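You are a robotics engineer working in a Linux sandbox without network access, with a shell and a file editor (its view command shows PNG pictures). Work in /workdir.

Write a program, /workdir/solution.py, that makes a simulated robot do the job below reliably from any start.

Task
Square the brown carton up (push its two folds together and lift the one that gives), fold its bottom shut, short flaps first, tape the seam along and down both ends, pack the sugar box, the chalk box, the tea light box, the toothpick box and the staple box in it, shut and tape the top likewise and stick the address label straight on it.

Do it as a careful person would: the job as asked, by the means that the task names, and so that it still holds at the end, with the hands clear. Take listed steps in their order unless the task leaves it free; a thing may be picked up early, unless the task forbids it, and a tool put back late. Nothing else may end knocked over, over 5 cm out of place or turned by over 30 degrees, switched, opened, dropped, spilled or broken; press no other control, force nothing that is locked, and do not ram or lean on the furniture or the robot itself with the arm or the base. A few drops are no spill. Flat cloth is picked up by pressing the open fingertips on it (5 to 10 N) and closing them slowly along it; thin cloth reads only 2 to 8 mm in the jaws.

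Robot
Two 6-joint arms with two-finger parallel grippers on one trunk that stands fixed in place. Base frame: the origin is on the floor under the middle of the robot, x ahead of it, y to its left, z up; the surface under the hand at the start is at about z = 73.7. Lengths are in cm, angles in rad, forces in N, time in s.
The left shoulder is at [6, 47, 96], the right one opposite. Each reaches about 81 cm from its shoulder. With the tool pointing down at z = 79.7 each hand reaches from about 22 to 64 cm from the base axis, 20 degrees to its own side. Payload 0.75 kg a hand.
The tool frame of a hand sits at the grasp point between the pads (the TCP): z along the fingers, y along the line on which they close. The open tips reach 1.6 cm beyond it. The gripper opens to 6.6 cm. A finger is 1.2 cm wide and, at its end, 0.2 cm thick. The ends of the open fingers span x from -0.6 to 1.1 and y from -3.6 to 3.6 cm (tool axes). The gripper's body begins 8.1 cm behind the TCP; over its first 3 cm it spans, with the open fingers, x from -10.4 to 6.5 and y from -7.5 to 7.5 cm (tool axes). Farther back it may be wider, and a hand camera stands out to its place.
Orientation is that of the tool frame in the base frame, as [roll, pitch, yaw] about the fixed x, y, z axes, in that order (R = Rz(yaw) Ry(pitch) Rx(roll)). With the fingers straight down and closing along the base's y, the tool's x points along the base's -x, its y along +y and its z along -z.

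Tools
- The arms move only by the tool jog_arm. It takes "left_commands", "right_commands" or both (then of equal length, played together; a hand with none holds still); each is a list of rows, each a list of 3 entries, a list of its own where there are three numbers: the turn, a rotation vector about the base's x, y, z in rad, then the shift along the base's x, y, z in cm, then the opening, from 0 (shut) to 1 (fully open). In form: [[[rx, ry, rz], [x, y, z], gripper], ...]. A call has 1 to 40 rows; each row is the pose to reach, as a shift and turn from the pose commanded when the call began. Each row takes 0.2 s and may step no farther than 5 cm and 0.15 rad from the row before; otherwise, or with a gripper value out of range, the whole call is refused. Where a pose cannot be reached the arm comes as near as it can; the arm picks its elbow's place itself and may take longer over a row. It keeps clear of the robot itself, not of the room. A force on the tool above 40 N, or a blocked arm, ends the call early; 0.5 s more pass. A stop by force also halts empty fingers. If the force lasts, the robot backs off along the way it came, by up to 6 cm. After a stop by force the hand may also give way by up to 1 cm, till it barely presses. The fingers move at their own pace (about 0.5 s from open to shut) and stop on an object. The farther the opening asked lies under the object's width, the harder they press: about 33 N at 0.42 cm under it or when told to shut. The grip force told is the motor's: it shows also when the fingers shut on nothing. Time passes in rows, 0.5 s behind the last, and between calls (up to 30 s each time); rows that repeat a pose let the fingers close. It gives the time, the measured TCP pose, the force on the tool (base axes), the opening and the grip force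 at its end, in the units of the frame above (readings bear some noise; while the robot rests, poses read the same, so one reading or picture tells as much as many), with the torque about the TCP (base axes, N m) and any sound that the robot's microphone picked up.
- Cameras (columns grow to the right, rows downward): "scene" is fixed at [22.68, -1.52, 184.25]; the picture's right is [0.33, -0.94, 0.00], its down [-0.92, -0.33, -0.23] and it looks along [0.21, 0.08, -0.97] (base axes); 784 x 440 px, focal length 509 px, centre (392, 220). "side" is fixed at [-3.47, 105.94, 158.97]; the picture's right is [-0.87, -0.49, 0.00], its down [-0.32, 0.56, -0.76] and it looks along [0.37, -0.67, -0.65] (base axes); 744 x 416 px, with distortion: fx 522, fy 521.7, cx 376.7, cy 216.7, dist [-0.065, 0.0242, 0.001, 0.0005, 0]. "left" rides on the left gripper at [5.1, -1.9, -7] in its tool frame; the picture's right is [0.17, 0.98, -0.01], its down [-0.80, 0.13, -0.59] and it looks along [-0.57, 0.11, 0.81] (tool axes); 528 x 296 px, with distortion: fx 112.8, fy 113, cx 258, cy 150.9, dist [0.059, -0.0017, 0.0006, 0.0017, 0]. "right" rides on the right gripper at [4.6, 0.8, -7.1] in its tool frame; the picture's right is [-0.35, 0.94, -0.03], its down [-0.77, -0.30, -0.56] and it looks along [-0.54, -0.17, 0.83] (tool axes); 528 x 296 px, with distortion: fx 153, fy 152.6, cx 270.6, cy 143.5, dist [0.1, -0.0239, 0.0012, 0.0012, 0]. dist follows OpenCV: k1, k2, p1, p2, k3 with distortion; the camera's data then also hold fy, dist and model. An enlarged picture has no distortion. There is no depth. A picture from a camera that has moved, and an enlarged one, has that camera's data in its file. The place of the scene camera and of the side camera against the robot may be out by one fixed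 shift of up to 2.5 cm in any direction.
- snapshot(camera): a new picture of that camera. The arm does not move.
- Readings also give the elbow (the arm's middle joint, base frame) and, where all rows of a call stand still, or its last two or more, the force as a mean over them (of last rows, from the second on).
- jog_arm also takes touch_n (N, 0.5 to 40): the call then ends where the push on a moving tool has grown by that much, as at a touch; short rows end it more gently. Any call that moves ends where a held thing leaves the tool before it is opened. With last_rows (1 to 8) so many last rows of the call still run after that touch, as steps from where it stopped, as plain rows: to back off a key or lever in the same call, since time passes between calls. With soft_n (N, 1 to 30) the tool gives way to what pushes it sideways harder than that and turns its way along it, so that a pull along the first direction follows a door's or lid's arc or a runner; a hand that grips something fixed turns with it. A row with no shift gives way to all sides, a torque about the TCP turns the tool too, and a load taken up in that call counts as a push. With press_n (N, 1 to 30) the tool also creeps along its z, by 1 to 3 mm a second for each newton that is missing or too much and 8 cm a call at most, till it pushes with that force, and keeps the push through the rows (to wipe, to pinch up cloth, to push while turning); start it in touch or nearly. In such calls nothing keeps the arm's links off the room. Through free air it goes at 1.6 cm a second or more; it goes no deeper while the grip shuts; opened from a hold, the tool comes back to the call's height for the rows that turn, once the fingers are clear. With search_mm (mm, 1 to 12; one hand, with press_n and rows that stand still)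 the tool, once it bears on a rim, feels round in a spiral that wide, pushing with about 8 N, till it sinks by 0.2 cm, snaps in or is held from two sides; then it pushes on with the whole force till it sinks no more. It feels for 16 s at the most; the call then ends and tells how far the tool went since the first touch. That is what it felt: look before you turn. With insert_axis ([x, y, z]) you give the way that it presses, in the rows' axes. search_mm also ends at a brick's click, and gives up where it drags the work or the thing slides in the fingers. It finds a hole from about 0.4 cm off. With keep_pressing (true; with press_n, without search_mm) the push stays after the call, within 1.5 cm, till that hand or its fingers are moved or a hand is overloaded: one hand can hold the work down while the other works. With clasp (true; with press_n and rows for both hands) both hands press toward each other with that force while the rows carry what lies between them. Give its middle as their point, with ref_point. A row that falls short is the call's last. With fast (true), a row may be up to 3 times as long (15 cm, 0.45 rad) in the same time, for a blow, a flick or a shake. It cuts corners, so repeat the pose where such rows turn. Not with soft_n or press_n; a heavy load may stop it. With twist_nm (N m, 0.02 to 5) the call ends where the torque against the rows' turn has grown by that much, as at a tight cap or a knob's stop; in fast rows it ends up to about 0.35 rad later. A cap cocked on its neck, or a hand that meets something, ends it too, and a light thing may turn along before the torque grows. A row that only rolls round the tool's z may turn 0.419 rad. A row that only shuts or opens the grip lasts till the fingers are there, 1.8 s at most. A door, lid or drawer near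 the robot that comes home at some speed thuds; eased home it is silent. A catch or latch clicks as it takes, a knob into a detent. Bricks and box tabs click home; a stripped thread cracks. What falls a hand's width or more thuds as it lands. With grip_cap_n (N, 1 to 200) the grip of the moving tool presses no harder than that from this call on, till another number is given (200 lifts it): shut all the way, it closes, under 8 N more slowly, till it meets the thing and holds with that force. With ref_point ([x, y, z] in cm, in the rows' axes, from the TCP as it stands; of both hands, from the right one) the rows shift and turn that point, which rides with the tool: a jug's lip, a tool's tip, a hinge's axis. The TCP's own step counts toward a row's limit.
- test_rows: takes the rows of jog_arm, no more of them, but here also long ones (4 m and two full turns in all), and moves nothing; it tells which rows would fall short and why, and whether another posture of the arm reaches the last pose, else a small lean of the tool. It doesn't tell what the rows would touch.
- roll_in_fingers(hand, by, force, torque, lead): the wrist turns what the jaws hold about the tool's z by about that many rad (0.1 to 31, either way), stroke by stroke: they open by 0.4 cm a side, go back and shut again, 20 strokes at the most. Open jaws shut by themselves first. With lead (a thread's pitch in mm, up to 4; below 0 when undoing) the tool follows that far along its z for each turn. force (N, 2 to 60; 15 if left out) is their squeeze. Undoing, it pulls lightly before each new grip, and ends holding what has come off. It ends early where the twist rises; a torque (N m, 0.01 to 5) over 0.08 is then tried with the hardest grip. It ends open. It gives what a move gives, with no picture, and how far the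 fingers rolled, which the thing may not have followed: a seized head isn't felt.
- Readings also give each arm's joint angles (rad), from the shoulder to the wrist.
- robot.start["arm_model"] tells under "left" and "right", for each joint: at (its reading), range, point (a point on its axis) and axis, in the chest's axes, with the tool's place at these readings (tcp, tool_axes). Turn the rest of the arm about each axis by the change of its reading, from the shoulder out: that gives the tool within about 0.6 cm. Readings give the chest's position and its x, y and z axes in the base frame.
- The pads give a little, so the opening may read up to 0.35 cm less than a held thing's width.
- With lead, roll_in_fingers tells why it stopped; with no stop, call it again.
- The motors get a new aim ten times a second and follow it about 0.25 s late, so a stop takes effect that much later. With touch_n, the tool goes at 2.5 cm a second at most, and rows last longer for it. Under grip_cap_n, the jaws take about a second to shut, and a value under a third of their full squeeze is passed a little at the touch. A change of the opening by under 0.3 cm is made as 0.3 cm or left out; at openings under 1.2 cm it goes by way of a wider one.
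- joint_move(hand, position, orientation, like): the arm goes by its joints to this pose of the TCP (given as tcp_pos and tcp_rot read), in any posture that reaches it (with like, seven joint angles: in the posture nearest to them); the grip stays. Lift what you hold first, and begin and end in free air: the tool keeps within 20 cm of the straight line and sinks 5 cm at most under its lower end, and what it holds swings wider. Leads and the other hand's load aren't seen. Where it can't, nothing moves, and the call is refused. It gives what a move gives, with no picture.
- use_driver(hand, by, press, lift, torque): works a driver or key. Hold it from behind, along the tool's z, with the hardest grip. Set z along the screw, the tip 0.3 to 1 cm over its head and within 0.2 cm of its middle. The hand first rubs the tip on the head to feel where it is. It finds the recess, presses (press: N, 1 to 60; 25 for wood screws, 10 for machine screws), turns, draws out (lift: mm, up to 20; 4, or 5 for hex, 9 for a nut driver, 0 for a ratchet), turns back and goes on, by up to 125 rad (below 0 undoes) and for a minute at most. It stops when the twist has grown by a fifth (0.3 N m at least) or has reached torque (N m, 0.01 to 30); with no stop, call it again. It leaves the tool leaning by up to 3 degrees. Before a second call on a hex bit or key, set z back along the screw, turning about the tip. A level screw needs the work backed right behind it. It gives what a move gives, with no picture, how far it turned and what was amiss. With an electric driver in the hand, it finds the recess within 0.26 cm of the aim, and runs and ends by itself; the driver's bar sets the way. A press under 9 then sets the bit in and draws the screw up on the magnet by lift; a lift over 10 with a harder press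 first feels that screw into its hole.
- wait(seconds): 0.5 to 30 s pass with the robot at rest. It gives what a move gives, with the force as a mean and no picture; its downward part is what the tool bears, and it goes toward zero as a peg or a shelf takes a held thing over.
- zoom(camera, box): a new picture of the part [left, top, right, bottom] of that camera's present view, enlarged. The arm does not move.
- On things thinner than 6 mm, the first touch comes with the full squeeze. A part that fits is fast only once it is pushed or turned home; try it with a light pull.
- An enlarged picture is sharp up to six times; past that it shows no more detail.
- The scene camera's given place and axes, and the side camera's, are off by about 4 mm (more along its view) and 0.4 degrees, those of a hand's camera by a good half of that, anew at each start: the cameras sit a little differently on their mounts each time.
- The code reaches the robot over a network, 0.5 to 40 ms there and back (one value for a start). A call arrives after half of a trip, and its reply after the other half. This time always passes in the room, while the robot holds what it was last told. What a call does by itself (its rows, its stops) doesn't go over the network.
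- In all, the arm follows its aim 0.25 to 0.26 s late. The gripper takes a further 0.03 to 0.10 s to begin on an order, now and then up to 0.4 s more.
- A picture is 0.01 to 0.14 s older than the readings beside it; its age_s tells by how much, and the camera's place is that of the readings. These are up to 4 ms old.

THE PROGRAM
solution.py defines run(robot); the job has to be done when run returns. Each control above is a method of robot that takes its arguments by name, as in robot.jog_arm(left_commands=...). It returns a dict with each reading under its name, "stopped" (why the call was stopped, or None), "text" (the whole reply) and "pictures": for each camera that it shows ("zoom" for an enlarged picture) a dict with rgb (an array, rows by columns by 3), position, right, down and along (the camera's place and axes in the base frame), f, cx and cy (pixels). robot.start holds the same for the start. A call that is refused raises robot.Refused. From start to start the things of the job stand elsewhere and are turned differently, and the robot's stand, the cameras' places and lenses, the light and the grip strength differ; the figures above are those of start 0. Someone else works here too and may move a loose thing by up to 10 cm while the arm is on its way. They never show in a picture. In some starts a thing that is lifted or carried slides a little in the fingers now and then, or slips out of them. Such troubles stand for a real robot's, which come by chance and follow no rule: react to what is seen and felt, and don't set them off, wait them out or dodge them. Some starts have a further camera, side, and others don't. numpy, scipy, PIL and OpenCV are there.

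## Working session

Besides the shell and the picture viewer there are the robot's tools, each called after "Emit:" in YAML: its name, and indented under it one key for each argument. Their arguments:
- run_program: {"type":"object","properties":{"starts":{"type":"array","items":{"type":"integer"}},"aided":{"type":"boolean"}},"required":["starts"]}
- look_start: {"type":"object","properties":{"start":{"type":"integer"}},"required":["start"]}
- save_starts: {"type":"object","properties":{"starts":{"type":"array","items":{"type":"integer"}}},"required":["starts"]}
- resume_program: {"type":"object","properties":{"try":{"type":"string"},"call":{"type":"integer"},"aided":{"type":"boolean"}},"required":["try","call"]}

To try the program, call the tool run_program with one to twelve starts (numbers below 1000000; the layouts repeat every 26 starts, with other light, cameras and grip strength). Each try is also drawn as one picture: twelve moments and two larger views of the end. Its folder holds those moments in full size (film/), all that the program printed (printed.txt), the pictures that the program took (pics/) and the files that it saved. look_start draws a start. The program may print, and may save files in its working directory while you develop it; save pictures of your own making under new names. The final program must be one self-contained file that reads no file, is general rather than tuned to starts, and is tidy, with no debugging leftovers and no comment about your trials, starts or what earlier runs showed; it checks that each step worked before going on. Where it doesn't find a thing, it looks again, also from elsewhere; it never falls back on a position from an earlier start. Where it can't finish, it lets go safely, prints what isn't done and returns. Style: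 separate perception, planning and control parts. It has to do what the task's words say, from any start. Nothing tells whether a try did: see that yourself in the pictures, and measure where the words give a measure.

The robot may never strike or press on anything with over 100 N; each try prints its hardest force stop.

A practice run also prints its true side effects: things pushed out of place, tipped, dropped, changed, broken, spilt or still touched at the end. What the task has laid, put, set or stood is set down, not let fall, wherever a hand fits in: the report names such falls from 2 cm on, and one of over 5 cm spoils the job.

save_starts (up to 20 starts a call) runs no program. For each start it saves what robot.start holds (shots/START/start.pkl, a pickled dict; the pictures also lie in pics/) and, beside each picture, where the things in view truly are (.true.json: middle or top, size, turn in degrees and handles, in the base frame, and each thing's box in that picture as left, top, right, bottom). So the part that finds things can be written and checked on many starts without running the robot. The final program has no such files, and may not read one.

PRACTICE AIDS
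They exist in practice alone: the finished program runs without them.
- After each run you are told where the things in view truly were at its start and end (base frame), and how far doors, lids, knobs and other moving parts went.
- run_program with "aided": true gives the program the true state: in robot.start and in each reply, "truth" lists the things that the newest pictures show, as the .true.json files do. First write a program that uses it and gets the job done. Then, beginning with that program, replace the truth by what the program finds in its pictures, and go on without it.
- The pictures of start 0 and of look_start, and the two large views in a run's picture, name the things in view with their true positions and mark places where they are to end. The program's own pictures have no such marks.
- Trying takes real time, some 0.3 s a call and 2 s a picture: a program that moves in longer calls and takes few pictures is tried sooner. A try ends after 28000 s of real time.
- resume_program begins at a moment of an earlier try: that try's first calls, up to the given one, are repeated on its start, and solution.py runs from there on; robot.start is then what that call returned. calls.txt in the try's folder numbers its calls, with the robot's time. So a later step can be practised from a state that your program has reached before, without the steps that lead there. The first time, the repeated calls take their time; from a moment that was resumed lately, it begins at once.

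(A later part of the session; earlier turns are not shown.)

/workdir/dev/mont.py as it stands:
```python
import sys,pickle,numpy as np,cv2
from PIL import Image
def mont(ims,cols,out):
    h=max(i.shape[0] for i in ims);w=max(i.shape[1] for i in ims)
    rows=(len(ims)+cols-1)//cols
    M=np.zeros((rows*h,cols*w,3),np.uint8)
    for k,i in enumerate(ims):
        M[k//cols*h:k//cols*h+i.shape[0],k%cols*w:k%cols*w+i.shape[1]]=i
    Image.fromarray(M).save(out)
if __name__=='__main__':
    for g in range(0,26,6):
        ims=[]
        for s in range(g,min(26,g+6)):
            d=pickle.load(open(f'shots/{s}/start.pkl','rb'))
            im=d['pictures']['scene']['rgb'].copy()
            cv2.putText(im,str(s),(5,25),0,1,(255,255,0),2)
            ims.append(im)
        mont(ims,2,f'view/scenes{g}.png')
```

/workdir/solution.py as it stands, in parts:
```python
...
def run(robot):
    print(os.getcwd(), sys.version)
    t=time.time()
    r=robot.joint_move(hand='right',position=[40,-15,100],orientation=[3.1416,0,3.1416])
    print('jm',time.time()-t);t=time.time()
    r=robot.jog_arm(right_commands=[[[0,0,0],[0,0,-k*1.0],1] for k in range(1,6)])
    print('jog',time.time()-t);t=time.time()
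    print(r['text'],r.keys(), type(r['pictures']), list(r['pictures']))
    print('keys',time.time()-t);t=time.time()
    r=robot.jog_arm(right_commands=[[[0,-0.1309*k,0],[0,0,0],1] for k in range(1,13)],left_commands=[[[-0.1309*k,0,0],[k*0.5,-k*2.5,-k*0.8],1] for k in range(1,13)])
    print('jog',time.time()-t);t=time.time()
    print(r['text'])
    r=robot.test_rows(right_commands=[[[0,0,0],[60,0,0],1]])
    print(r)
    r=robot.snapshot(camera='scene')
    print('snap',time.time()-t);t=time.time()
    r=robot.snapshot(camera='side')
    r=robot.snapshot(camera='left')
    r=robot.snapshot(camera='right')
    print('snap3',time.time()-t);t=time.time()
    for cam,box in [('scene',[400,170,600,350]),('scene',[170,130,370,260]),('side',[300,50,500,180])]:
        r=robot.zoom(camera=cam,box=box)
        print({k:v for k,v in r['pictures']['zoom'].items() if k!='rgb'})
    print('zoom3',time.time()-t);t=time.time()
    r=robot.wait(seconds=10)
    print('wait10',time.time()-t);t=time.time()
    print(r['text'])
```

Emit:
run_program:
  starts: [0]
  aided: true

```text
start 0: the program ran to its end; ended at 17 s after 12 calls; force stops 0; side effects: none; picture: runs/004_start0/film.png
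truly, at the start (base frame, cm): sugar box middle [33.9, 26.1, 75.5], turned 23.0 degrees; brown carton inside top [34.2, 10.9, 81.6], turned -75.0 degrees; chalk box middle [33.9, 38.5, 74.8], turned -164.0 degrees; tea light box middle [56.4, 30.6, 75.4], turned -141.0 degrees; toothpick box middle [51.7, 38.8, 75.4], turned 162.0 degrees; staple box middle [33.5, 50.5, 75.0], turned -70.0 degrees; address label middle [51.0, -40.3, 81.2], turned -72.0 degrees; brown carton front bottom flap middle [29.9, 9.8, 73.9], turned to 0.0 degrees (shut 90.0, open 0.0); brown carton back bottom flap middle [33.8, -4.7, 74.8], turned to 0.0 degrees (shut 90.0, open 0.0); brown carton left bottom flap middle [29.5, 12.8, 74.5], turned to 0.0 degrees (shut 90.0, open 0.0); brown carton back wall middle [42.3, -2.4, 74.8], turned to 178.0 degrees (shut 90.0, open 0.0); brown carton left wall middle [37.7, 15.0, 74.5], turned to 2.0 degrees (shut 90.0, open 0.0); brown carton front top flap middle [47.1, 14.3, 73.9], turned to 0.0 degrees (shut 90.0, open 0.0); brown carton left top flap middle [45.9, 17.2, 74.5], turned to 0.0 degrees (shut 90.0, open 0.0); brown carton back top flap middle [50.9, -0.1, 74.8], turned to 0.0 degrees (shut 90.0, open 0.0); red tape gun middle [52.9, -22.1, 76.6], turned 6.0 degrees
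truly, at the end (base frame, cm): sugar box middle [33.9, 26.1, 75.5], turned 23.0 degrees; brown carton inside top [34.2, 10.9, 81.6], turned -75.0 degrees; chalk box middle [33.9, 38.5, 74.8], turned -164.0 degrees; tea light box middle [56.4, 30.6, 75.4], turned -141.0 degrees; toothpick box middle [51.7, 38.8, 75.4], turned 162.0 degrees; staple box middle [33.5, 50.5, 75.0], turned -70.0 degrees; address label middle [51.0, -40.3, 81.2], turned -72.0 degrees; brown carton left wall middle [37.7, 15.0, 74.5], turned to 2.0 degrees (shut 90.0, open 0.0); brown carton left top flap middle [45.9, 17.2, 74.5], turned to 0.0 degrees (shut 90.0, open 0.0); red tape gun middle [52.9, -22.1, 76.6], turned 6.0 degrees; brown carton front top flap middle [47.1, 14.3, 73.9], turned to 0.0 degrees (shut 90.0, open 0.0); brown carton back bottom flap middle [33.8, -4.7, 74.8], turned to 0.0 degrees (shut 90.0, open 0.0); brown carton back wall middle [42.3, -2.4, 74.8], turned to 178.0 degrees (shut 90.0, open 0.0); brown carton left bottom flap middle [29.5, 12.8, 74.5], turned to 0.0 degrees (shut 90.0, open 0.0); brown carton front bottom flap middle [29.9, 9.8, 73.9], turned to 0.0 degrees (shut 90.0, open 0.0); brown carton back top flap middle [50.9, -0.1, 74.8], turned to 0.0 degrees (shut 90.0, open 0.0)
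truly, parts that move: brown carton front bottom flap turns from 90 (shut) to 0 (open) degrees: 0 at the start, 0 to 0 on the way, 0 at the end; brown carton back bottom flap turns from 90 (shut) to 0 (open) degrees: 0 at the start, 0 to 0 on the way, 0 at the end; brown carton left bottom flap turns from 90 (shut) to 0 (open) degrees: 0 at the start, 0 to 0 on the way, 0 at the end; brown carton back wall turns from 90 (shut) to 0 (open) degrees: 178 at the start, 178 to 178 on the way, 178 at the end; brown carton left wall turns from 90 (shut) to 0 (open) degrees: 2 at the start, 2 to 2 on the way, 2 at the end; brown carton front top flap turns from 90 (shut) to 0 (open) degrees: 0 at the start, 0 to 0 on the way, 0 at the end; brown carton left top flap turns from 90 (shut) to 0 (open) degrees: 0 at the start, 0 to 0 on the way, 0 at the end; brown carton back top flap turns from 90 (shut) to 0 (open) degrees: 0 at the start, 0 to 0 on the way, 0 at the end
': [0.26, -0.97, 0.0], 'pivot': [37.5, -3.7, 74.8], 'now': 0.0, 'shut_open': [90.0, 0.0]}, {'name': 'brown carton back wall', 'centre': [42.3, -2.4, 74.8], 'moves': 'turns', 'axis': [-0.97, -0.26, 0.0], 'pivot': [45.1, -12.6, 74.6], 'now': 178.0, 'shut_open': [90.0, 0.0]}, {'name': 'brown carton left bottom flap', 'centre': [29.5, 12.8, 74.5], 'handles': [[27.2, 9.7, 74.6]], 'moves': 'turns', 'axis': [0.26, -0.97, 0.03], 'pivot': [33.2, 13.8, 74.5], 'now': 0.0, 'shut_open': [90.0, 0.0]}, {'name': 'brown carton front bottom flap', 'centre': [29.9, 9.8, 73.9], 'handles': [[26.1, 12.3, 73.9]], 'moves': 'turns', 'axis': [-0.26, 0.97, 0.0], 'pivot': [33.6, 10.8, 73.9], 'now': 0.0, 'shut_open': [90.0, 0.0]}, {'name': 'brown carton back top flap', 'centre': [50.9, -0.1, 74.8], 'handles': [[53.8, 0.6, 74.8]], 'moves': 'turns',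 'axis': [-0.26, 0.97, 0.0], 'pivot': [47.2, -1.1, 74.8], 'now': 0.0, 'shut_open': [90.0, 0.0]}], 'pictures': {}}
snap 0.7383031845092773
snap3 1.0971176624298096
{'position': array([ 22.68,  -1.52, 184.25]), 'right': array([ 0.3336, -0.9427,  0.    ]), 'down': array([-0.9185, -0.325 , -0.2252]), 'along': array([ 0.2123,  0.0751, -0.9743]), 'f': 1244.6, 'cx': 128.0, 'cy': 122.2, 'age_s': 0.018}
{'position': array([ 22.68,  -1.52, 184.25]), 'right': array([ 0.3336, -0.9427,  0.    ]), 'down': array([-0.9185, -0.325 , -0.2252]), 'along': array([ 0.2123,  0.0751, -0.9743]), 'f': 1723.3, 'cx': 804.9, 'cy': 304.6, 'age_s': 0.035}
{'position': array([ -3.47, 105.94, 158.97]), 'right': array([-0.8732, -0.4873,  0.    ]), 'down': array([-0.3151,  0.5647, -0.7628]), 'along': array([ 0.3717, -0.6661, -0.6467]), 'f': 1650.8, 'cx': 297.3, 'cy': 533.1, 'age_s': 0.028}
zoom3 1.2463219165802002
wait10 4.882138729095459
clock: 16.7
left_tcp_pos: [40.76, 13.59, 96.95]
left_tcp_rot: [-1.583, -0.016, -3.138]
left_force: [-3.3, 1.2, 2.3]
left_mean force: [-3.1, 1.09, 1.82]
left_torque: [0.14, -0.01, 0.08]
left_opening: 6.61
left_finger_force: 0.1
left_joint angles: [0.37, 0.445, 0.0, 2.014, 1.857, 1.33, -0.906]
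left_elbow: [23.09, 40.4, 120.5]
right_tcp_pos: [40.07, -15.07, 94.62]
right_tcp_rot: [-3.131, 1.558, -3.135]
right_force: [1.4, 0.1, 2.7]
right_mean force: [0.57, 0.77, 1.92]
right_torque: [-0.01, 0.15, 0.03]
right_opening: 6.61
right_finger_force: 0.0
right_joint angles: [1.155, 0.466, 0.0, 2.107, -1.915, 1.342, 2.608]
right_elbow: [13.62, -29.8, 120.1]
chest position: [0.01, -0.02, 96.01]
chest axes: [[1.0, 0.0, 0.0], [0.0, 1.0, 0.0], [0.0, 0.0, 1.0]]
```

```bash
cd /workdir; d=$(ls -d runs/* | tail -1); cat $d/printed.txt | cut -c1-600; cat $d/calls.txt; ls $d/pics
```

```text
/workdir/runs/004_start0 3.13.15 (main, Aug  5 2026, 12:25:43) [GCC 15.3.0]
jm 0.7957379817962646
jog 0.8198738098144531
clock: 2.9
left_tcp_pos: [34.8, 43.43, 106.79]
left_tcp_rot: [-3.14, -0.014, 3.14]
left_force: [-0.8, 0.2, -1.1]
left_torque: [0.07, -0.1, 0.01]
left_opening: 6.61
left_finger_force: 0.0
left_joint angles: [0.122, -0.218, 0.0, 1.784, 0.003, 1.59, 0.119]
left_elbow: [5.3, 47.11, 126.59]
right_tcp_pos: [39.93, -15.19, 94.47]
right_tcp_rot: [-3.131, -0.011, 3.14]
right_force: [1.4, 2.1, 1.6]
right_torque: [-0.13, 0.11, 0.03]
right_opening: 6.61
right_finger_force: 0.0
right_joint angles: [0.754, 0.415, 0.0, 1.377, 0.0, 1.365, 0.754]
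right_elbow: [18.8, -35.0, 121.0]
right joints allow a turn about the tool's z of: [2.269, -3.665]
chest position: [0.01, -0.02, 96.01]
chest axes: [[1.0, 0.0, 0.0], [0.0, 1.0, 0.0], [0.0, 0.0, 1.0]] dict_keys(['stopped', 'text', 'clock', 'left_tcp_pos', 'left_tcp_rot', 'left_force', 'left_torque', 'left_opening', 'left_finger_force', 'left_joint angles', 'left_elbow', 'right_tcp_pos', 'right_tcp_rot', 'right_force', 'right_torque', 'right_opening', 'right_finger_force', 'right_joint angles', 'right_elbow', "right joints allow a turn about the tool's z of", 'chest position', 'chest axes', 'truth', 'pictures']) <class 'dict'> []
keys 2.288818359375e-05
jog 1.5054445266723633
clock: 5.8
left_tcp_pos: [40.62, 13.63, 96.85]
left_tcp_rot: [-1.592, -0.016, -3.138]
left_force: [-2.5, 2.0, 1.5]
left_torque: [0.09, 0.05, 0.03]
left_opening: 6.61
left_finger_force: 0.0
left_joint angles: [0.37, 0.442, 0.0, 2.019, 1.852, 1.323, -0.906]
left_elbow: [22.99, 40.39, 120.6]
right_tcp_pos: [40.07, -15.1, 94.57]
right_tcp_rot: [3.054, 1.553, 3.047]
right_force: [1.3, 0.4, 1.3]
right_torque: [0.0, 0.14, 0.02]
right_opening: 6.61
right_finger_force: 0.1
right_joint angles: [1.155, 0.464, 0.0, 2.107, -1.911, 1.339, 2.608]
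right_elbow: [13.62, -29.8, 120.1]
left joints allow a turn about the tool's z of: [2.094, -3.84]
right joints allow a turn about the tool's z of: [0.349, -5.585]
chest position: [0.01, -0.02, 96.01]
chest axes: [[1.0, 0.0, 0.0], [0.0, 1.0, 0.0], [0.0, 0.0, 1.0]]
{'stopped': None, 'text': 'right hand would fall short: row 1 (row 1: joint 2 at its end (1 is at the shoulder); short by 23.8 cm and 0.0 rad; no clear posture reaches the last pose from here)', 'right hand would fall short': 'row 1 (row 1: joint 2 at its end (1 is at the shoulder); short by 23.8 cm and 0.0 rad; no clear posture reaches the last pose from here)', 'truth': [{'name': 'sugar box', 'centre': [33.9, 26.1, 75.5], 'size': [10.5, 5.0, 3.6], 'yaw': 23.0, 'tilt': 0, 'foot_top_z': [73.7, 77.3]}, {'name': 'brown carton inside', 'top': [34.2, 10.9, 81.6], 'size': [19.8, 13.8], 'yaw': -75.0
snap 0.7383031845092773
snap3 1.0971176624298096
{'position': array([ 22.68,  -1.52, 184.25]), 'right': array([ 0.3336, -0.9427,  0.    ]), 'down': array([-0.9185, -0.325 , -0.2252]), 'along': array([ 0.2123,  0.0751, -0.9743]), 'f': 1244.6, 'cx': 128.0, 'cy': 122.2, 'age_s': 0.018}
{'position': array([ 22.68,  -1.52, 184.25]), 'right': array([ 0.3336, -0.9427,  0.    ]), 'down': array([-0.9185, -0.325 , -0.2252]), 'along': array([ 0.2123,  0.0751, -0.9743]), 'f': 1723.3, 'cx': 804.9, 'cy': 304.6, 'age_s': 0.035}
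{'position': array([ -3.47, 105.94, 158.97]), 'right': array([-0.8732, -0.4873,  0.    ]), 'down': array([-0.3151,  0.5647, -0.7628]), 'along': array([ 0.3717, -0.6661, -0.6467]), 'f': 1650.8, 'cx': 297.3, 'cy': 533.1, 'age_s': 0.028}
zoom3 1.2463219165802002
wait10 4.882138729095459
clock: 16.7
left_tcp_pos: [40.76, 13.59, 96.95]
left_tcp_rot: [-1.583, -0.016, -3.138]
left_force: [-3.3, 1.2, 2.3]
left_mean force: [-3.1, 1.09, 1.82]
left_torque: [0.14, -0.01, 0.08]
left_opening: 6.61
left_finger_force: 0.1
left_joint angles: [0.37, 0.445, 0.0, 2.014, 1.857, 1.33, -0.906]
left_elbow: [23.09, 40.4, 120.5]
right_tcp_pos: [40.07, -15.07, 94.62]
right_tcp_rot: [-3.131, 1.558, -3.135]
right_force: [1.4, 0.1, 2.7]
right_mean force: [0.57, 0.77, 1.92]
right_torque: [-0.01, 0.15, 0.03]
right_opening: 6.61
right_finger_force: 0.0
right_joint angles: [1.155, 0.466, 0.0, 2.107, -1.915, 1.342, 2.608]
right_elbow: [13.62, -29.8, 120.1]
chest position: [0.01, -0.02, 96.01]
chest axes: [[1.0, 0.0, 0.0], [0.0, 1.0, 0.0], [0.0, 0.0, 1.0]]
1 1.3 s joint_move
2 2.9 s jog_arm
3 5.8 s jog_arm
4 5.8 s test_rows
5 5.9 s snapshot
6 5.9 s snapshot
7 6.0 s snapshot
8 6.0 s snapshot
9 6.0 s zoom
10 6.1 s zoom
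11 6.1 s zoom
12 16.7 s wait
000_left.json
000_left.png
000_right.json
000_right.png
000_scene.json
000_scene.png
000_side.json
000_side.png
006_scene.json
006_scene.png
007_side.json
007_side.png
008_left.json
008_left.png
009_right.json
009_right.png
010_zoom.json
010_zoom.png
011_zoom.json
011_zoom.png
012_zoom.json
012_zoom.png
```

```bash
cd /workdir && cat > dev/v.py <<'E'
#!/usr/bin/env python3
"""v.py [run] pat... : montage of pictures of a run -> view/a.png"""
import sys,glob,os,numpy as np,cv2
from PIL import Image
sys.path.insert(0,os.path.dirname(__file__))
from mont import mont
a=sys.argv[1:]
cols=2;sc=1.0;gam=1.0;out='a'
run=sorted(glob.glob('/workdir/runs/*'))[-1]
pats=[]
for x in a:
    if x.startswith('c='): cols=int(x[2:])
    elif x.startswith('s='): sc=float(x[2:])
    elif x.startswith('g='): gam=float(x[2:])
    elif x.startswith('o='): out=x[2:]
    elif x.startswith('r='): run=glob.glob('/workdir/runs/%03d_*'%int(x[2:]))[0]
    else: pats.append((run,x))
ims=[]
for run,p in pats:
    fs=sorted(glob.glob(run+'/'+p+'.png'))+sorted(glob.glob(run+'/'+p+'.jpg')) or sorted(glob.glob(run+'/pics/'+p+'*.png'))
    for f in fs:
        im=np.array(Image.open(f).convert('RGB'))
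        if gam!=1: im=(255*(im/255.)**gam).astype(np.uint8)
        if sc!=1: im=cv2.resize(im,None,fx=sc,fy=sc,interpolation=cv2.INTER_AREA if sc<1 else cv2.INTER_CUBIC)
        im=np.ascontiguousarray(im)
        cv2.putText(im,os.path.basename(f)[:-4],(3,14),0,0.45,(255,255,0),1)
        ims.append(im)
mont(ims,min(cols,len(ims)),'/workdir/view/%s.png'%out)
print(run,len(ims))
E
chmod +x dev/v.py; dev/v.py g=0.55 006 007 008 009 01
```

```text
/workdir/runs/004_start0 7
```

View /workdir/view/a.png

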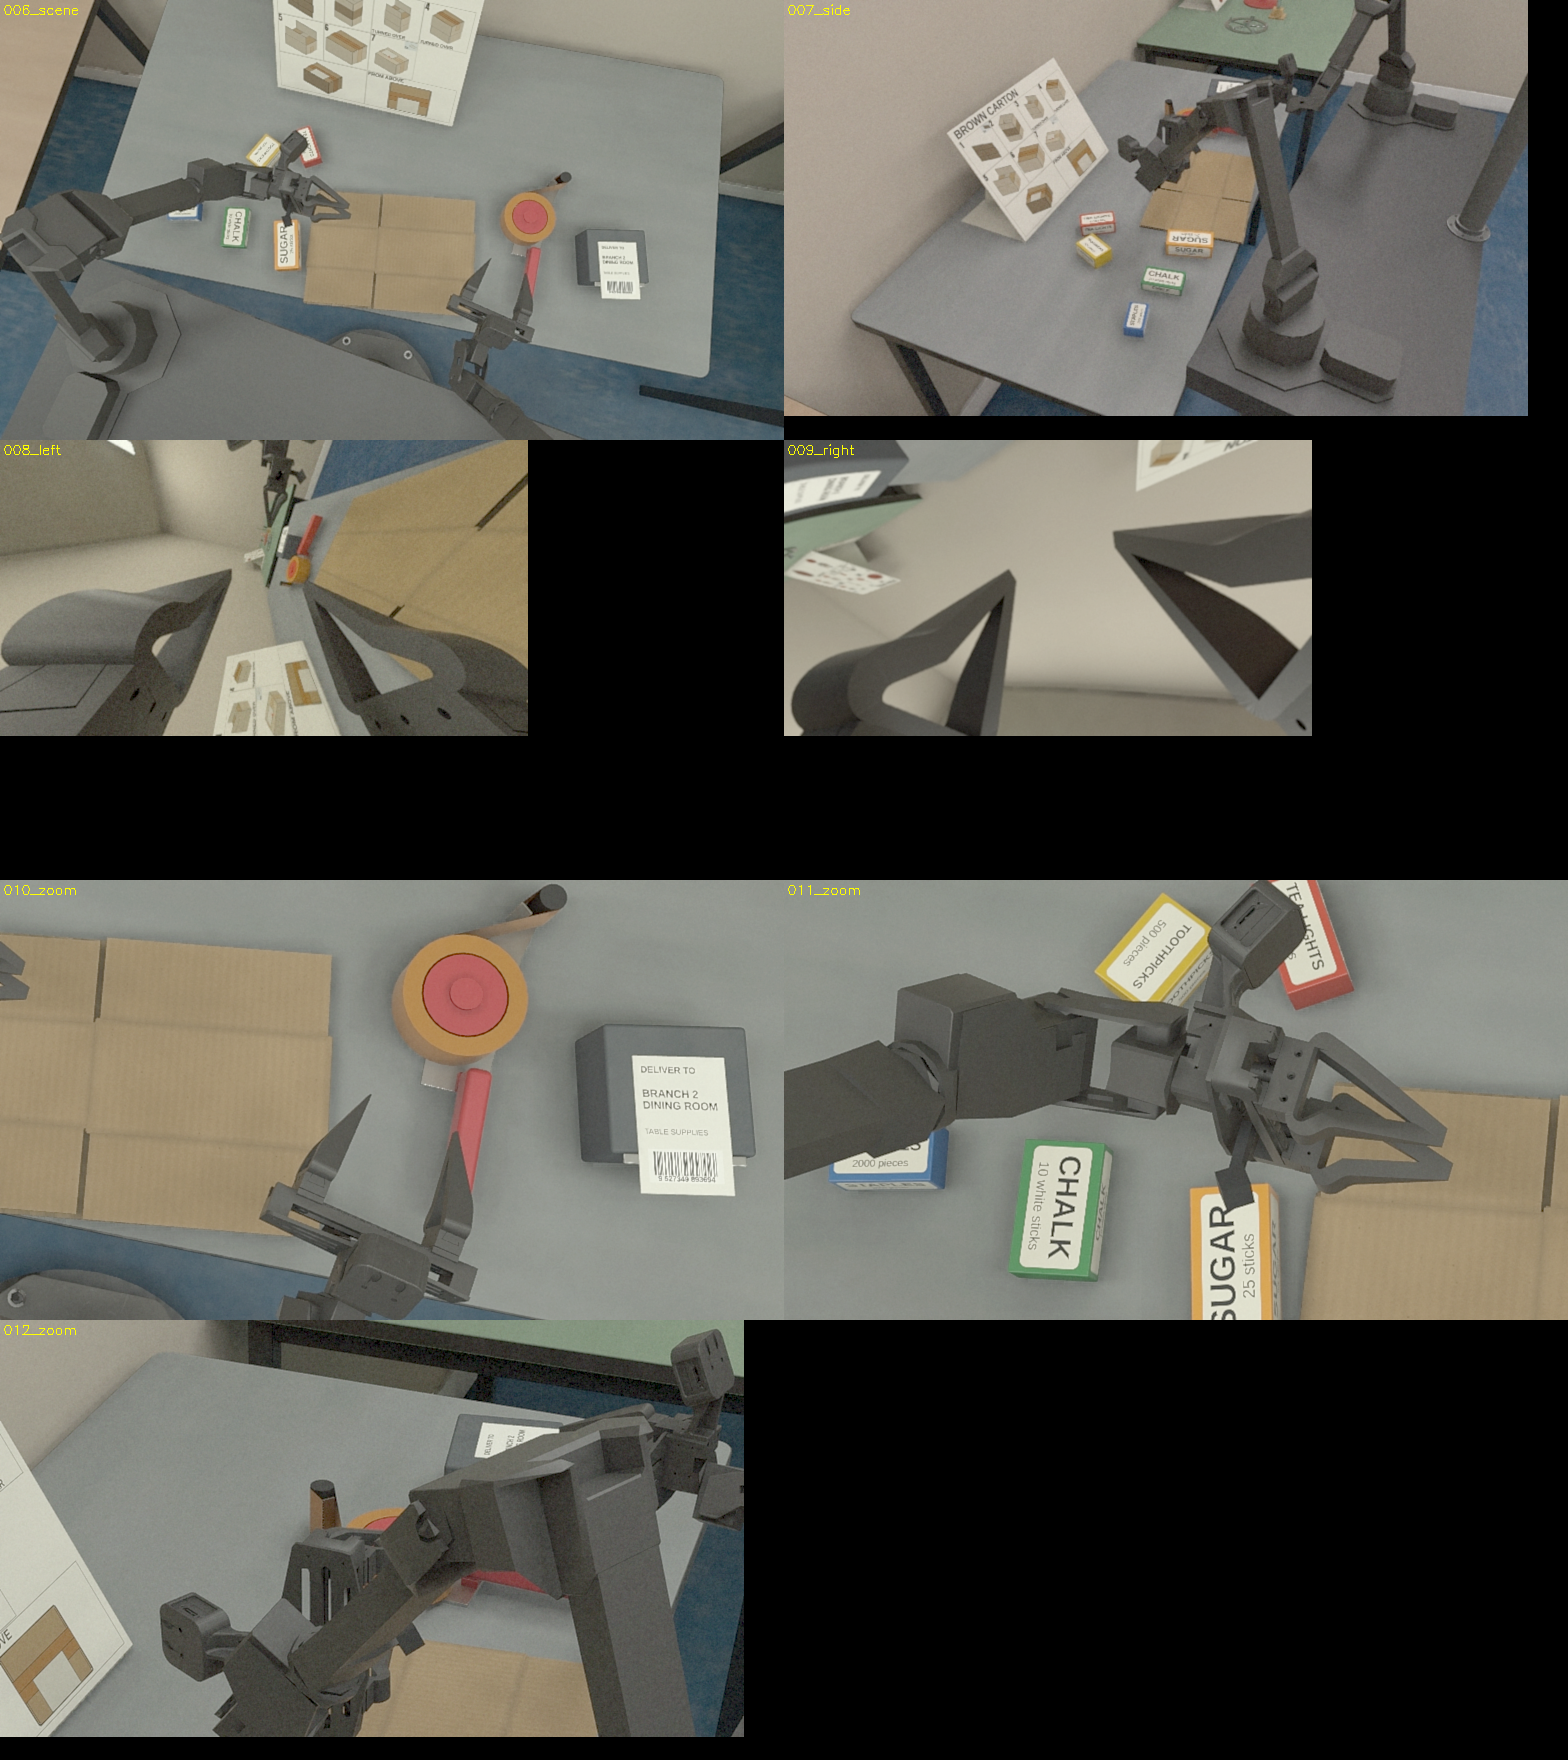

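View /workdir/runs/004_start0/film.png

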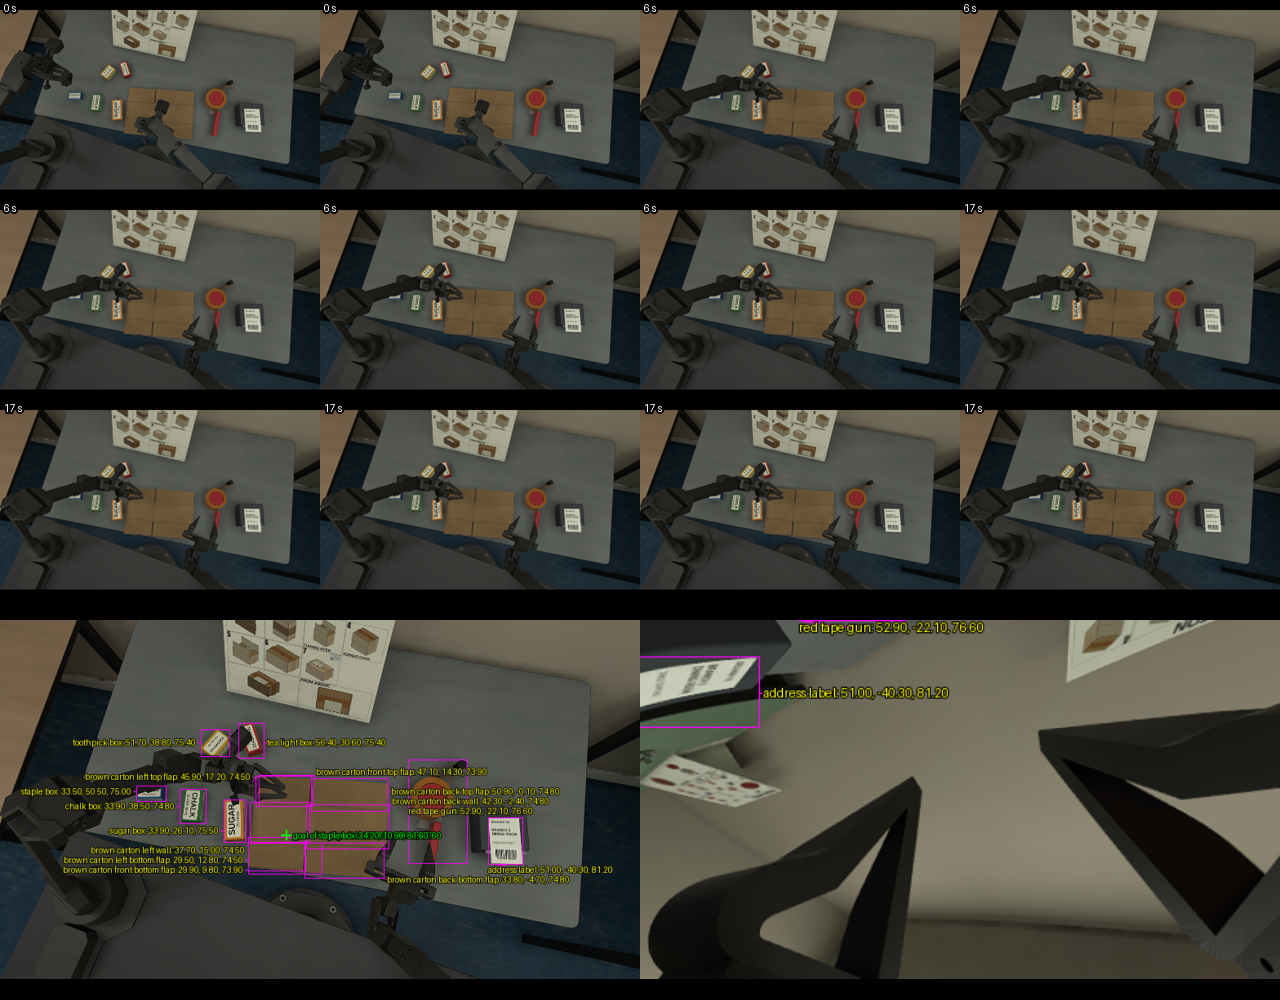

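```bash
cd /workdir && python3 -c "
from PIL import Image
print(Image.open('runs/004_start0/film/05_'+[f for f in __import__('os').listdir('runs/004_start0/film') if f.startswith('05')][0][3:]).size)
import pickle,json,numpy as np
for s in range(26):
    T={}
    for c in ['scene','side','left','right']:
        T.update({t['name']:t for t in json.load(open(f'shots/{s}/pics/000_{c}.true.json'))['things']})
    i=T['brown carton inside'];a=np.radians(i['yaw']);u=np.array([np.cos(a),np.sin(a)]);v=np.array([-u[1],u[0]])
    c=np.array(i['top'][:2])+4.45*v+7.5*u
    g=T.get('red tape gun',{})
    print(s,'flat',c.round(1),i['yaw']+90,'z',T['address label']['centre'][2]-7.55,'gun',g.get('handles'),g.get('yaw'),'|',' '.join('%s(%.0f,%.0f,%.0f)'%(n[:3],*T[n]['centre'][:2],T[n]['yaw']%180) for n in T if n.endswith('box')), set(tuple(T[n]['size']) for n in T if n.endswith('box'))-{(10.5,5.0,3.6),(8.8,5.2,2.2),(8.2,4.2,3.4),(7.0,4.8,3.4),(6.6,4.0,2.6)})
"
```

```text
(640, 400)
0 flat [40.4  4.8] 15.0 z 73.65 gun [[43.7, -24.8, 76.6]] 6.0 | sug(34,26,23) cha(34,38,16) tea(56,31,39) too(52,39,162) sta(34,50,110) set()
1 flat [45.8  3.1] -8.0 z 74.25 gun [[32.3, -23.8, 77.2]] -14.0 | sug(56,44,130) cha(63,30,158) tea(37,36,136) too(51,34,15) sta(38,46,108) set()
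2 flat [45.9  0.5] 12.0 z 74.45 gun [[33.1, -33.0, 77.4]] 31.0 | sug(57,23,151) cha(68,23,72) tea(55,47,65) too(37,26,76) sta(47,38,176) set()
3 flat [43.2  3.1] 34.0 z 73.85000000000001 gun None None | sug(34,46,165) cha(34,27,101) tea(51,37,67) too(48,48,152) sta(62,37,63) set()
4 flat [42.2 -3. ] -10.0 z 74.15 gun None None | sug(64,38,179) cha(63,22,51) tea(40,30,106) too(40,41,84) sta(52,26,118) set()
5 flat [45.8 -2.5] 11.0 z 73.85000000000001 gun None None | sug(38,22,128) cha(62,30,81) tea(38,37,165) too(55,28,81) sta(59,14,117) set()
6 flat [37.2 -4.7] -1.0 z 74.35000000000001 gun None None | sug(61,19,86) cha(40,42,118) tea(51,34,140) too(36,27,14) sta(46,25,71) set()
7 flat [42.4 -1.9] -3.0 z 73.05 gun None None | sug(67,24,120) cha(45,50,59) tea(55,47,3) too(61,16,62) sta(45,27,2) set()
8 flat [34.9  5.3] -5.0 z 73.15 gun None None | sug(36,35,71) cha(64,15,174) tea(54,24,158) too(67,27,80) sta(49,48,83) set()
9 flat [42.9 -6.9] 3.0 z 74.05 gun None None | sug(60,15,100) cha(51,36,78) tea(51,21,126) too(32,40,76) sta(37,18,85) set()
10 flat [49.4  6.1] 12.0 z 74.55 gun None None | sug(37,30,73) cha(58,42,4) tea(47,39,37) too(68,36,78) sta(67,16,57) set()
11 flat [41.1  0.1] -7.0 z 74.25 gun None None | sug(54,48,115) cha(48,29,123) tea(63,10,108) too(38,38,22) sta(62,30,144) set()
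12 flat [42.7  0.5] 11.0 z 74.85000000000001 gun None None | sug(36,47,33) cha(61,13,103) tea(50,28,100) too(57,29,133) sta(49,39,112) set()
13 flat [45.6 -1.3] -2.0 z 74.25 gun None None | sug(59,35,27) cha(45,36,169) tea(65,24,156) too(45,27,89) sta(41,44,14) set()
14 flat [41.4 -0.1] -13.0 z 73.25 gun [[31.9, -21.8, 76.2]] -34.0 | sug(62,15,115) cha(56,49,105) tea(51,23,68) too(55,35,57) sta(42,32,32) set()
15 flat [46.6 -1.8] 5.0 z 74.75 gun None None | sug(30,40,85) cha(54,25,82) tea(31,26,86) too(40,35,106) sta(28,15,108) set()
16 flat [46.1  6.5] -10.0 z 74.55 gun [[36.5, -27.6, 77.5]] 10.0 | sug(67,18,91) cha(40,37,96) tea(32,13,86) too(34,29,146) sta(53,46,92) set()
17 flat [47.  -4.9] 10.0 z 74.35000000000001 gun None None | sug(64,25,115) cha(53,23,94) tea(46,31,79) too(40,44,139) sta(55,43,52) set()
18 flat [44.3  7.8] -14.0 z 73.85000000000001 gun [[29.9, -21.9, 76.8]] 13.0 | sug(58,32,43) cha(66,15,61) tea(51,48,70) too(45,37,15) sta(64,41,143) set()
19 flat [41.7  7.8] 12.0 z 74.75 gun None None | sug(35,46,119) cha(48,35,5) tea(25,46,38) too(22,32,97) sta(36,29,66) set()
20 flat [45.6 -5.1] -8.0 z 74.35000000000001 gun None None | sug(34,44,38) cha(38,26,102) tea(25,33,112) too(30,19,133) sta(52,26,176) set()
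21 flat [ 46.5 -19.5] -21.0 z 73.85000000000001 gun [[31.5, -52.2, 76.8]] 31.0 | sug(49,11,82) cha(59,3,51) tea(44,26,10) too(33,-6,31) sta(53,20,178) set()
22 flat [44.   1.9] 14.0 z 74.25 gun [[37.2, -18.9, 77.2]] -21.0 | sug(48,36,157) cha(69,20,153) tea(67,35,170) too(54,50,127) sta(34,37,71) set()
23 flat [36.9 -1.7] 21.0 z 74.05 gun None None | sug(46,33,20) cha(49,47,96) tea(30,32,124) too(28,42,25) sta(34,22,49) set()
24 flat [44.2 -0.7] 5.0 z 74.45 gun None None | sug(50,48,167) cha(65,32,97) tea(49,26,88) too(62,15,110) sta(39,34,125) set()
25 flat [38.7  3.8] 4.0 z 74.05 gun [[32.6, -25.6, 76.9]] 7.0 | sug(29,33,89) cha(41,45,48) tea(43,28,123) too(52,41,73) sta(55,30,20) set()
```

```bash
cd /workdir && mkdir -p src exp && cat > src/00_head.py <<'E'
import numpy as np
import cv2
from scipy import ndimage, optimize
from scipy.spatial.transform import Rotation

X, Y, Z = np.eye(3)
HANDS = ("left", "right")


def unit(v):
    v = np.asarray(v, float)
    return v / np.linalg.norm(v, axis=-1, keepdims=True)


def rot(axis, degrees):
    return Rotation.from_rotvec(unit(axis) * np.radians(degrees)).as_matrix()


def rotvec(R):
    return Rotation.from_matrix(R[:3, :3]).as_rotvec()


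def pose(p=(0, 0, 0), R=np.eye(3)):
    T = np.eye(4)
    T[:3, :3], T[:3, 3] = R, p
    return T


def inv(T):
    return pose(-T[:3, :3].T @ T[:3, 3], T[:3, :3].T)


def apply(T, points):
    return np.asarray(points, float) @ T[:3, :3].T + T[:3, 3]


def blend(A, B, s):
    turn = Rotation.from_rotvec(s * rotvec(B[:3, :3] @ A[:3, :3].T)).as_matrix()
    return pose(A[:3, 3] + s * (B[:3, 3] - A[:3, 3]), turn @ A[:3, :3])


def tool_axes(fingers, bracket):
    """Tool orientation from the way the fingers point and the side on which the camera bracket stands out."""
    z = unit(fingers)
    x = -unit(np.asarray(bracket, float) - z * np.dot(z, bracket))
    return np.column_stack([x, np.cross(z, x), z])


SHOULDER = {"left": np.array([6.0, 47.0, 96.0]), "right": np.array([6.0, -47.0, 96.0])}
MIRROR = {"left": np.array([-1, 1, 1, -1, 1, -1]), "right": np.ones(6)}
UPPER_ARM, FOREARM, HAND_LENGTH = np.array([5.955, 0.0, 30.0]), 30.0, 19.97
JOINT_LOW = np.array([-3.054, -1.815, 0.035, -3.054, -1.832, -3.054])
JOINT_HIGH = np.array([3.054, 1.221, 3.106, 3.054, 2.199, 3.054])
FLANGE = np.array([[0.0, 0, 1], [0, 1, 0], [-1, 0, 0]])


def rx(a):
    return np.array([[1, 0, 0], [0, np.cos(a), -np.sin(a)], [0, np.sin(a), np.cos(a)]])


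def ry(a):
    return np.array([[np.cos(a), 0, np.sin(a)], [0, 1, 0], [-np.sin(a), 0, np.cos(a)]])


def rz(a):
    return np.array([[np.cos(a), -np.sin(a), 0], [np.sin(a), np.cos(a), 0], [0, 0, 1]])


def forward(hand, q):
    """Tool pose, elbow and wrist for six joint angles (signs as on the right arm)."""
    elbow = SHOULDER[hand] + rz(q[0]) @ ry(q[1]) @ UPPER_ARM
    R = rz(q[0]) @ ry(q[1] + q[2] - np.pi / 2)
    wrist = elbow + R[:, 0] * FOREARM
    R = R @ rx(q[3]) @ ry(q[4]) @ rx(q[5])
    return pose(wrist + R[:, 0] * HAND_LENGTH, R @ FLANGE), elbow, wrist


def inverse(hand, T, near=None):
    """Elbow-up joint angles for a tool pose, nearest to a posture; None where it is too far."""
    d = T[:3, 3] - T[:3, 2] * HAND_LENGTH - SHOULDER[hand]
    span, upper = np.linalg.norm(d), np.linalg.norm(UPPER_ARM)
    if not 5 < span < upper + FOREARM:
        return None
    rise = np.arctan2(d[2], np.hypot(d[0], d[1]))
    at_shoulder = np.arccos((upper ** 2 + span ** 2 - FOREARM ** 2) / (2 * upper * span))
    at_wrist = np.arccos((FOREARM ** 2 + span ** 2 - upper ** 2) / (2 * FOREARM * span))
    q0, q1 = np.arctan2(d[1], d[0]), np.arctan2(UPPER_ARM[2], UPPER_ARM[0]) - rise - at_shoulder
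    pitch = at_wrist - rise
    W = (rz(q0) @ ry(pitch)).T @ T[:3, :3] @ FLANGE.T
    q3, q4, q5 = np.arctan2(W[1, 0], -W[2, 0]), np.arccos(np.clip(W[0, 0], -1, 1)), np.arctan2(W[0, 1], W[0, 2])
    q = np.array([q0, q1, pitch - q1 + np.pi / 2, q3, q4, q5])
    if near is None:
        return q
    both = np.array([q, q * [1, 1, 1, 1, -1, 1] + [0, 0, 0, np.pi, 0, np.pi]])
    both = near + (both - near + np.pi) % (2 * np.pi) - np.pi
    return both[np.argmin(np.abs(both - near).sum(axis=1))]
E
cat > exp/lib0.py <<'E'

import pickle, os
from PIL import Image
np.set_printoptions(precision=2, suppress=True, linewidth=160)
LOG=open('log.txt','a')
def log(*a):
    print(*a,file=LOG,flush=True)
TIP=np.array([0.25,0,1.6])
def at(tip,R,off=TIP):
    return pose(np.asarray(tip,float)-R@off,R)
class Dev:
    def __init__(s,robot,ck=None):
        s.robot=robot; s.n=0; s.truth={}
        if ck:
            s.__dict__.update(pickle.load(open(ck,'rb')))
        else:
            s.r=robot.start; s.note(s.r)
            s.cmd={h:s.read(h) for h in HANDS}; s.grip={h:1.0 for h in HANDS}
            s.cams={k:{a:b for a,b in v.items() if a!='rgb'}|{'shape':v['rgb'].shape} for k,v in robot.start['pictures'].items()}
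            s.t0=dict(s.truth); s.k=0; s.v={}
    def ck(s,name):
        d={k:v for k,v in s.__dict__.items() if k!='robot'}
        d['r']={k:v for k,v in s.r.items() if k!='pictures'}
        pickle.dump(d,open('ck_%d.pkl'%s.n,'wb')); log('CK',name,s.n)
    def note(s,r):
        s.fresh={t['name']:t for t in r.get('truth',[])}
        s.truth.update(s.fresh)
    def call(s,name,**k):
        r=getattr(s.robot,name)(**k); s.n+=1; s.note(r)
        if 'left_tcp_pos' in r: s.r=r
        return r
    def read(s,h):
        return pose(s.r[h+'_tcp_pos'],Rotation.from_euler('xyz',s.r[h+'_tcp_rot']).as_matrix())
    def q(s,h):
        return np.delete(s.r[h+'_joint angles'],2)*MIRROR[h]
    def jm(s,h,T,q=None):
        k={}
        if q is None: q=inverse(h,T)
        if q is not None: k['like']=np.insert(q*MIRROR[h],2,0).tolist()
        r=s.call('joint_move',hand=h,position=T[:3,3].tolist(),orientation=Rotation.from_matrix(T[:3,:3]).as_euler('xyz').tolist(),**k)
        s.cmd[h]=T.copy(); s.rep(r,[h]); return r
    def rep(s,r,hs):
        for h in hs:
            T=s.read(h)
            log('#%d t%.0f'%(s.n,r['clock']),h[0],'p',T[:3,3],'e',T[:3,3]-s.cmd[h][:3,3],np.degrees(rotvec(T[:3,:3]@s.cmd[h][:3,:3].T)).round(1),'F',r[h+'_force'],'M',r[h+'_torque'],'o',r[h+'_opening'],r[h+'_finger_force'])
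        ex=[l for l in r['text'].split('\n') if not l.startswith(('clock','left_','right_','chest','left joints','right joints'))]
        if ex or r['stopped']: log('   ',r['stopped'],ex)
    def follow(s,paths,**o):
        n=max(len(p) for p in paths.values()); r=None
        for a in range(0,n,40):
            k={}
            for h,p in paths.items():
                p=(p+[p[-1]]*n)[a:min(a+40,n)]; C=s.cmd[h]
                k[h+'_commands']=[[rotvec(T[:3,:3]@C[:3,:3].T).tolist(),(T[:3,3]-C[:3,3]).tolist(),float(g)] for T,g in p]
                s.cmd[h],s.grip[h]=p[-1][0].copy(),p[-1][1]
            r=s.call('jog_arm',**k,**o); s.rep(r,paths)
            if r['stopped'] or 'press_n' in o:
                for h in paths: s.cmd[h]=s.read(h)
                if r['stopped']: break
        return r
    def move(s,left=None,right=None,gl=None,gr=None,v=15,w=35,hold=0,**o):
        tg={h:([T] if isinstance(T,np.ndarray) else T) for h,T in (('left',left),('right',right)) if T is not None}
        gs={'left':gl,'right':gr}
        m=max([len(t) for t in tg.values()]+[1])
        for h in HANDS:
            if gs[h] is not None and h not in tg: tg[h]=[s.cmd[h]]*m
        paths={h:[] for h in tg}; cur={h:s.cmd[h] for h in tg}
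        for i in range(m):
            n=1
            for h in tg:
                T=tg[h][i]
                n=max(n,int(np.ceil(max(np.linalg.norm(T[:3,3]-cur[h][:3,3])/(v*.2),np.degrees(np.linalg.norm(rotvec(T[:3,:3]@cur[h][:3,:3].T)))/(w*.2))-1e-6)))
            for h in tg:
                g=s.grip[h] if gs[h] is None else gs[h]
                paths[h]+=[(blend(cur[h],tg[h][i],(j+1)/n),g) for j in range(n)]; cur[h]=tg[h][i]
        for h in tg: paths[h]+=[paths[h][-1]]*hold
        return s.follow(paths,**o)
    def go(s,h,T=None,g=None,**o):
        return s.move(**{h:T,'g'+h[0]:g},**o)
    def by(s,h,d,**o):
        return s.go(h,pose(d)@s.cmd[h],**o)
    def see(s,name,p=None,size=40,cams=('scene','side')):
        for c in cams:
            if c not in s.cams: continue
            if p is None or c in HANDS: r=s.call('snapshot',camera=c); pic=r['pictures'][c]
            else:
                C=s.cams[c]; d=np.asarray(p)-C['position']; z=d@C['along']
                u,v=C['cx']+C['f']*d@C['right']/z,C['cy']+C['f']*d@C['down']/z; h=C['f']*size/z/2
                H,W=C['shape'][:2]
                r=s.call('zoom',camera=c,box=[int(max(0,u-h)),int(max(0,v-h)),int(min(W,u+h)),int(min(H,v+h))]); pic=r['pictures']['zoom']
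            s.k+=1; im=pic['rgb']
            pickle.dump((pic,{k:v for k,v in s.r.items() if k!='pictures'},s.fresh),open('v%03d_%s_%s.pkl'%(s.k,name,c),'wb'))
            if p is not None and c not in HANDS: m=(im.shape[1]-520)//2; im=im[:,m:m+520]
            Image.fromarray(im).save('v%03d_%s_%s.png'%(s.k,name,c))
        log('  see',name,s.angles())
    def angles(s):
        return {n.replace('brown carton ','').replace(' flap',''):t['now'] for n,t in s.fresh.items() if 'now' in t}
E
cat > dev/x.sh <<'E'
#!/bin/bash
# x.sh expfile : build a dev solution.py
cd /workdir; cat src/00_head.py exp/lib0.py "$@" > solution.py; python3 -m py_compile solution.py
E
cat > dev/l.sh <<'E'
#!/bin/bash
cd /workdir; d=$(ls -d runs/* | tail -1); echo $d; cat $d/log.txt | cut -c1-${1:-260}
E
chmod +x dev/*.sh
python3 - <<'E'
exec(open('/workdir/src/00_head.py').read())
for h,q,p in [('left',[0.37, 0.445, 2.014, 1.857, 1.33, -0.906],[40.76, 13.59, 96.95]),('right',[1.155, 0.466, 2.107, -1.915, 1.342, 2.608],[40.07, -15.07, 94.62])]:
    q=np.array(q)*MIRROR[h];T,e,w=forward(h,q);print(T[:3,3],p,e,Rotation.from_matrix(T[:3,:3]).as_euler('xyz'),inverse(h,T)-q)
E
cat > exp/e1.py <<'E'
def run(robot):
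    d=Dev(robot)
    g=d.t0['red tape gun']; log(g)
    hc=np.array(g['handles'][0]); a=np.radians(g['yaw']+4)
    ax=np.array([np.cos(a),np.sin(a),0])
    R=tool_axes(-Z,-ax) if 0 else tool_axes(-Z,ax)
    p=hc+ax*3.0
    d.jm('right',pose(p+[0,0,14],R))
    d.see('above',p,30,('scene','right'))
    d.go('right',pose(p+[0,0,0.0],R),g=0.8,v=10)
    d.see('down',p,20,('side','right'))
    d.ck('open')
    d.go('right',g=0,hold=4)
    d.see('shut',p,20,('side','right'))
    d.by('right',[0,0,12],v=5)
    d.see('up',p+[7,0,12],35,('scene','side','right')); log(d.fresh.get('red tape gun'))
    d.ck('lifted')
    d.go('right',pose([40,-10,100],tool_axes(Y,X)),w=20)
    d.see('hor',[48,-10,100],35,('scene','side','right')); log(d.fresh.get('red tape gun'))
    d.go('right',pose([40,-10,104],tool_axes(Y,-Z+0.3*X)),w=20)
    d.see('hang',[43,-10,95],35,('scene','side','right')); log(d.fresh.get('red tape gun'))
    d.ck('hang')
E
dev/x.sh exp/e1.py
```

```text
[40.72855495 13.57469857 96.99517981] [40.76, 13.59, 96.95] [ 23.05113244  40.38649386 120.51494328] [-1.58289447 -0.0147888  -3.1397177 ] [ 0.00000000e+00  1.66533454e-16 -4.44089210e-16 -2.22044605e-16
  0.00000000e+00  0.00000000e+00]
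[ 40.08585764 -15.13017594  94.5629899 ] [40.07, -15.07, 94.62] [ 13.59347713 -29.80228804 120.12550173] [-3.00188903  1.55649911 -3.00713021] [ 0.00000000e+00  4.99600361e-16  4.44089210e-16 -2.22044605e-16
  2.22044605e-16  8.88178420e-16]
```

Emit:
run_program:
  starts: [0]
  aided: true

```text
start 0: the program ran to its end; ended at 20 s after 21 calls; force stops 0; side effects: tape gun is still touched; picture: runs/005_start0/film.png
truly, at the start (base frame, cm): sugar box middle [33.9, 26.1, 75.5], turned 23.0 degrees; brown carton inside top [34.2, 10.9, 81.6], turned -75.0 degrees; chalk box middle [33.9, 38.5, 74.8], turned -164.0 degrees; tea light box middle [56.4, 30.6, 75.4], turned -141.0 degrees; toothpick box middle [51.7, 38.8, 75.4], turned 162.0 degrees; staple box middle [33.5, 50.5, 75.0], turned -70.0 degrees; address label middle [51.0, -40.3, 81.2], turned -72.0 degrees; brown carton front bottom flap middle [29.9, 9.8, 73.9], turned to 0.0 degrees (shut 90.0, open 0.0); brown carton back bottom flap middle [33.8, -4.7, 74.8], turned to 0.0 degrees (shut 90.0, open 0.0); brown carton left bottom flap middle [29.5, 12.8, 74.5], turned to 0.0 degrees (shut 90.0, open 0.0); brown carton back wall middle [42.3, -2.4, 74.8], turned to 178.0 degrees (shut 90.0, open 0.0); brown carton left wall middle [37.7, 15.0, 74.5], turned to 2.0 degrees (shut 90.0, open 0.0); brown carton front top flap middle [47.1, 14.3, 73.9], turned to 0.0 degrees (shut 90.0, open 0.0); brown carton left top flap middle [45.9, 17.2, 74.5], turned to 0.0 degrees (shut 90.0, open 0.0); brown carton back top flap middle [50.9, -0.1, 74.8], turned to 0.0 degrees (shut 90.0, open 0.0); red tape gun middle [52.9, -22.1, 76.6], turned 6.0 degrees
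truly, at the end (base frame, cm): sugar box middle [33.9, 26.1, 75.5], turned 23.0 degrees; brown carton inside top [34.2, 10.9, 81.6], turned -75.0 degrees; chalk box middle [33.9, 38.5, 74.8], turned -164.0 degrees; tea light box middle [56.4, 30.6, 75.4], turned -141.0 degrees; toothpick box middle [51.7, 38.8, 75.4], turned 162.0 degrees; staple box middle [33.5, 50.5, 75.0], turned -70.0 degrees; address label middle [51.0, -40.3, 81.2], turned -72.0 degrees; red tape gun middle [44.2, -5.9, 96.9], turned 77.0 degrees; brown carton right wall middle [43.1, -5.4, 74.2], turned to 2.0 degrees (shut 90.0, open 0.0); brown carton back wall middle [42.3, -2.4, 74.8], turned to 178.0 degrees (shut 90.0, open 0.0); brown carton back bottom flap middle [33.8, -4.7, 74.8], turned to 0.0 degrees (shut 90.0, open 0.0); brown carton back top flap middle [50.9, -0.1, 74.8], turned to 0.0 degrees (shut 90.0, open 0.0); brown carton front bottom flap middle [29.9, 9.8, 73.9], turned to 0.0 degrees (shut 90.0, open 0.0); brown carton left wall middle [37.7, 15.0, 74.5], turned to 2.0 degrees (shut 90.0, open 0.0); brown carton left bottom flap middle [29.5, 12.8, 74.5], turned to 0.0 degrees (shut 90.0, open 0.0); brown carton front top flap middle [47.1, 14.3, 73.9], turned to 0.0 degrees (shut 90.0, open 0.0)
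truly, parts that move: brown carton front bottom flap turns from 90 (shut) to 0 (open) degrees: 0 at the start, 0 to 0 on the way, 0 at the end; brown carton back bottom flap turns from 90 (shut) to 0 (open) degrees: 0 at the start, 0 to 0 on the way, 0 at the end; brown carton left bottom flap turns from 90 (shut) to 0 (open) degrees: 0 at the start, 0 to 0 on the way, 0 at the end; brown carton back wall turns from 90 (shut) to 0 (open) degrees: 178 at the start, 178 to 178 on the way, 178 at the end; brown carton left wall turns from 90 (shut) to 0 (open) degrees: 2 at the start, 2 to 2 on the way, 2 at the end; brown carton front top flap turns from 90 (shut) to 0 (open) degrees: 0 at the start, 0 to 0 on the way, 0 at the end; brown carton left top flap turns from 90 (shut) to 0 (open) degrees: 0 at the start, 0 to 0 on the way, 0 at the end; brown carton back top flap turns from 90 (shut) to 0 (open) degrees: 0 at the start, 0 to 0 on the way, 0 at the end
```

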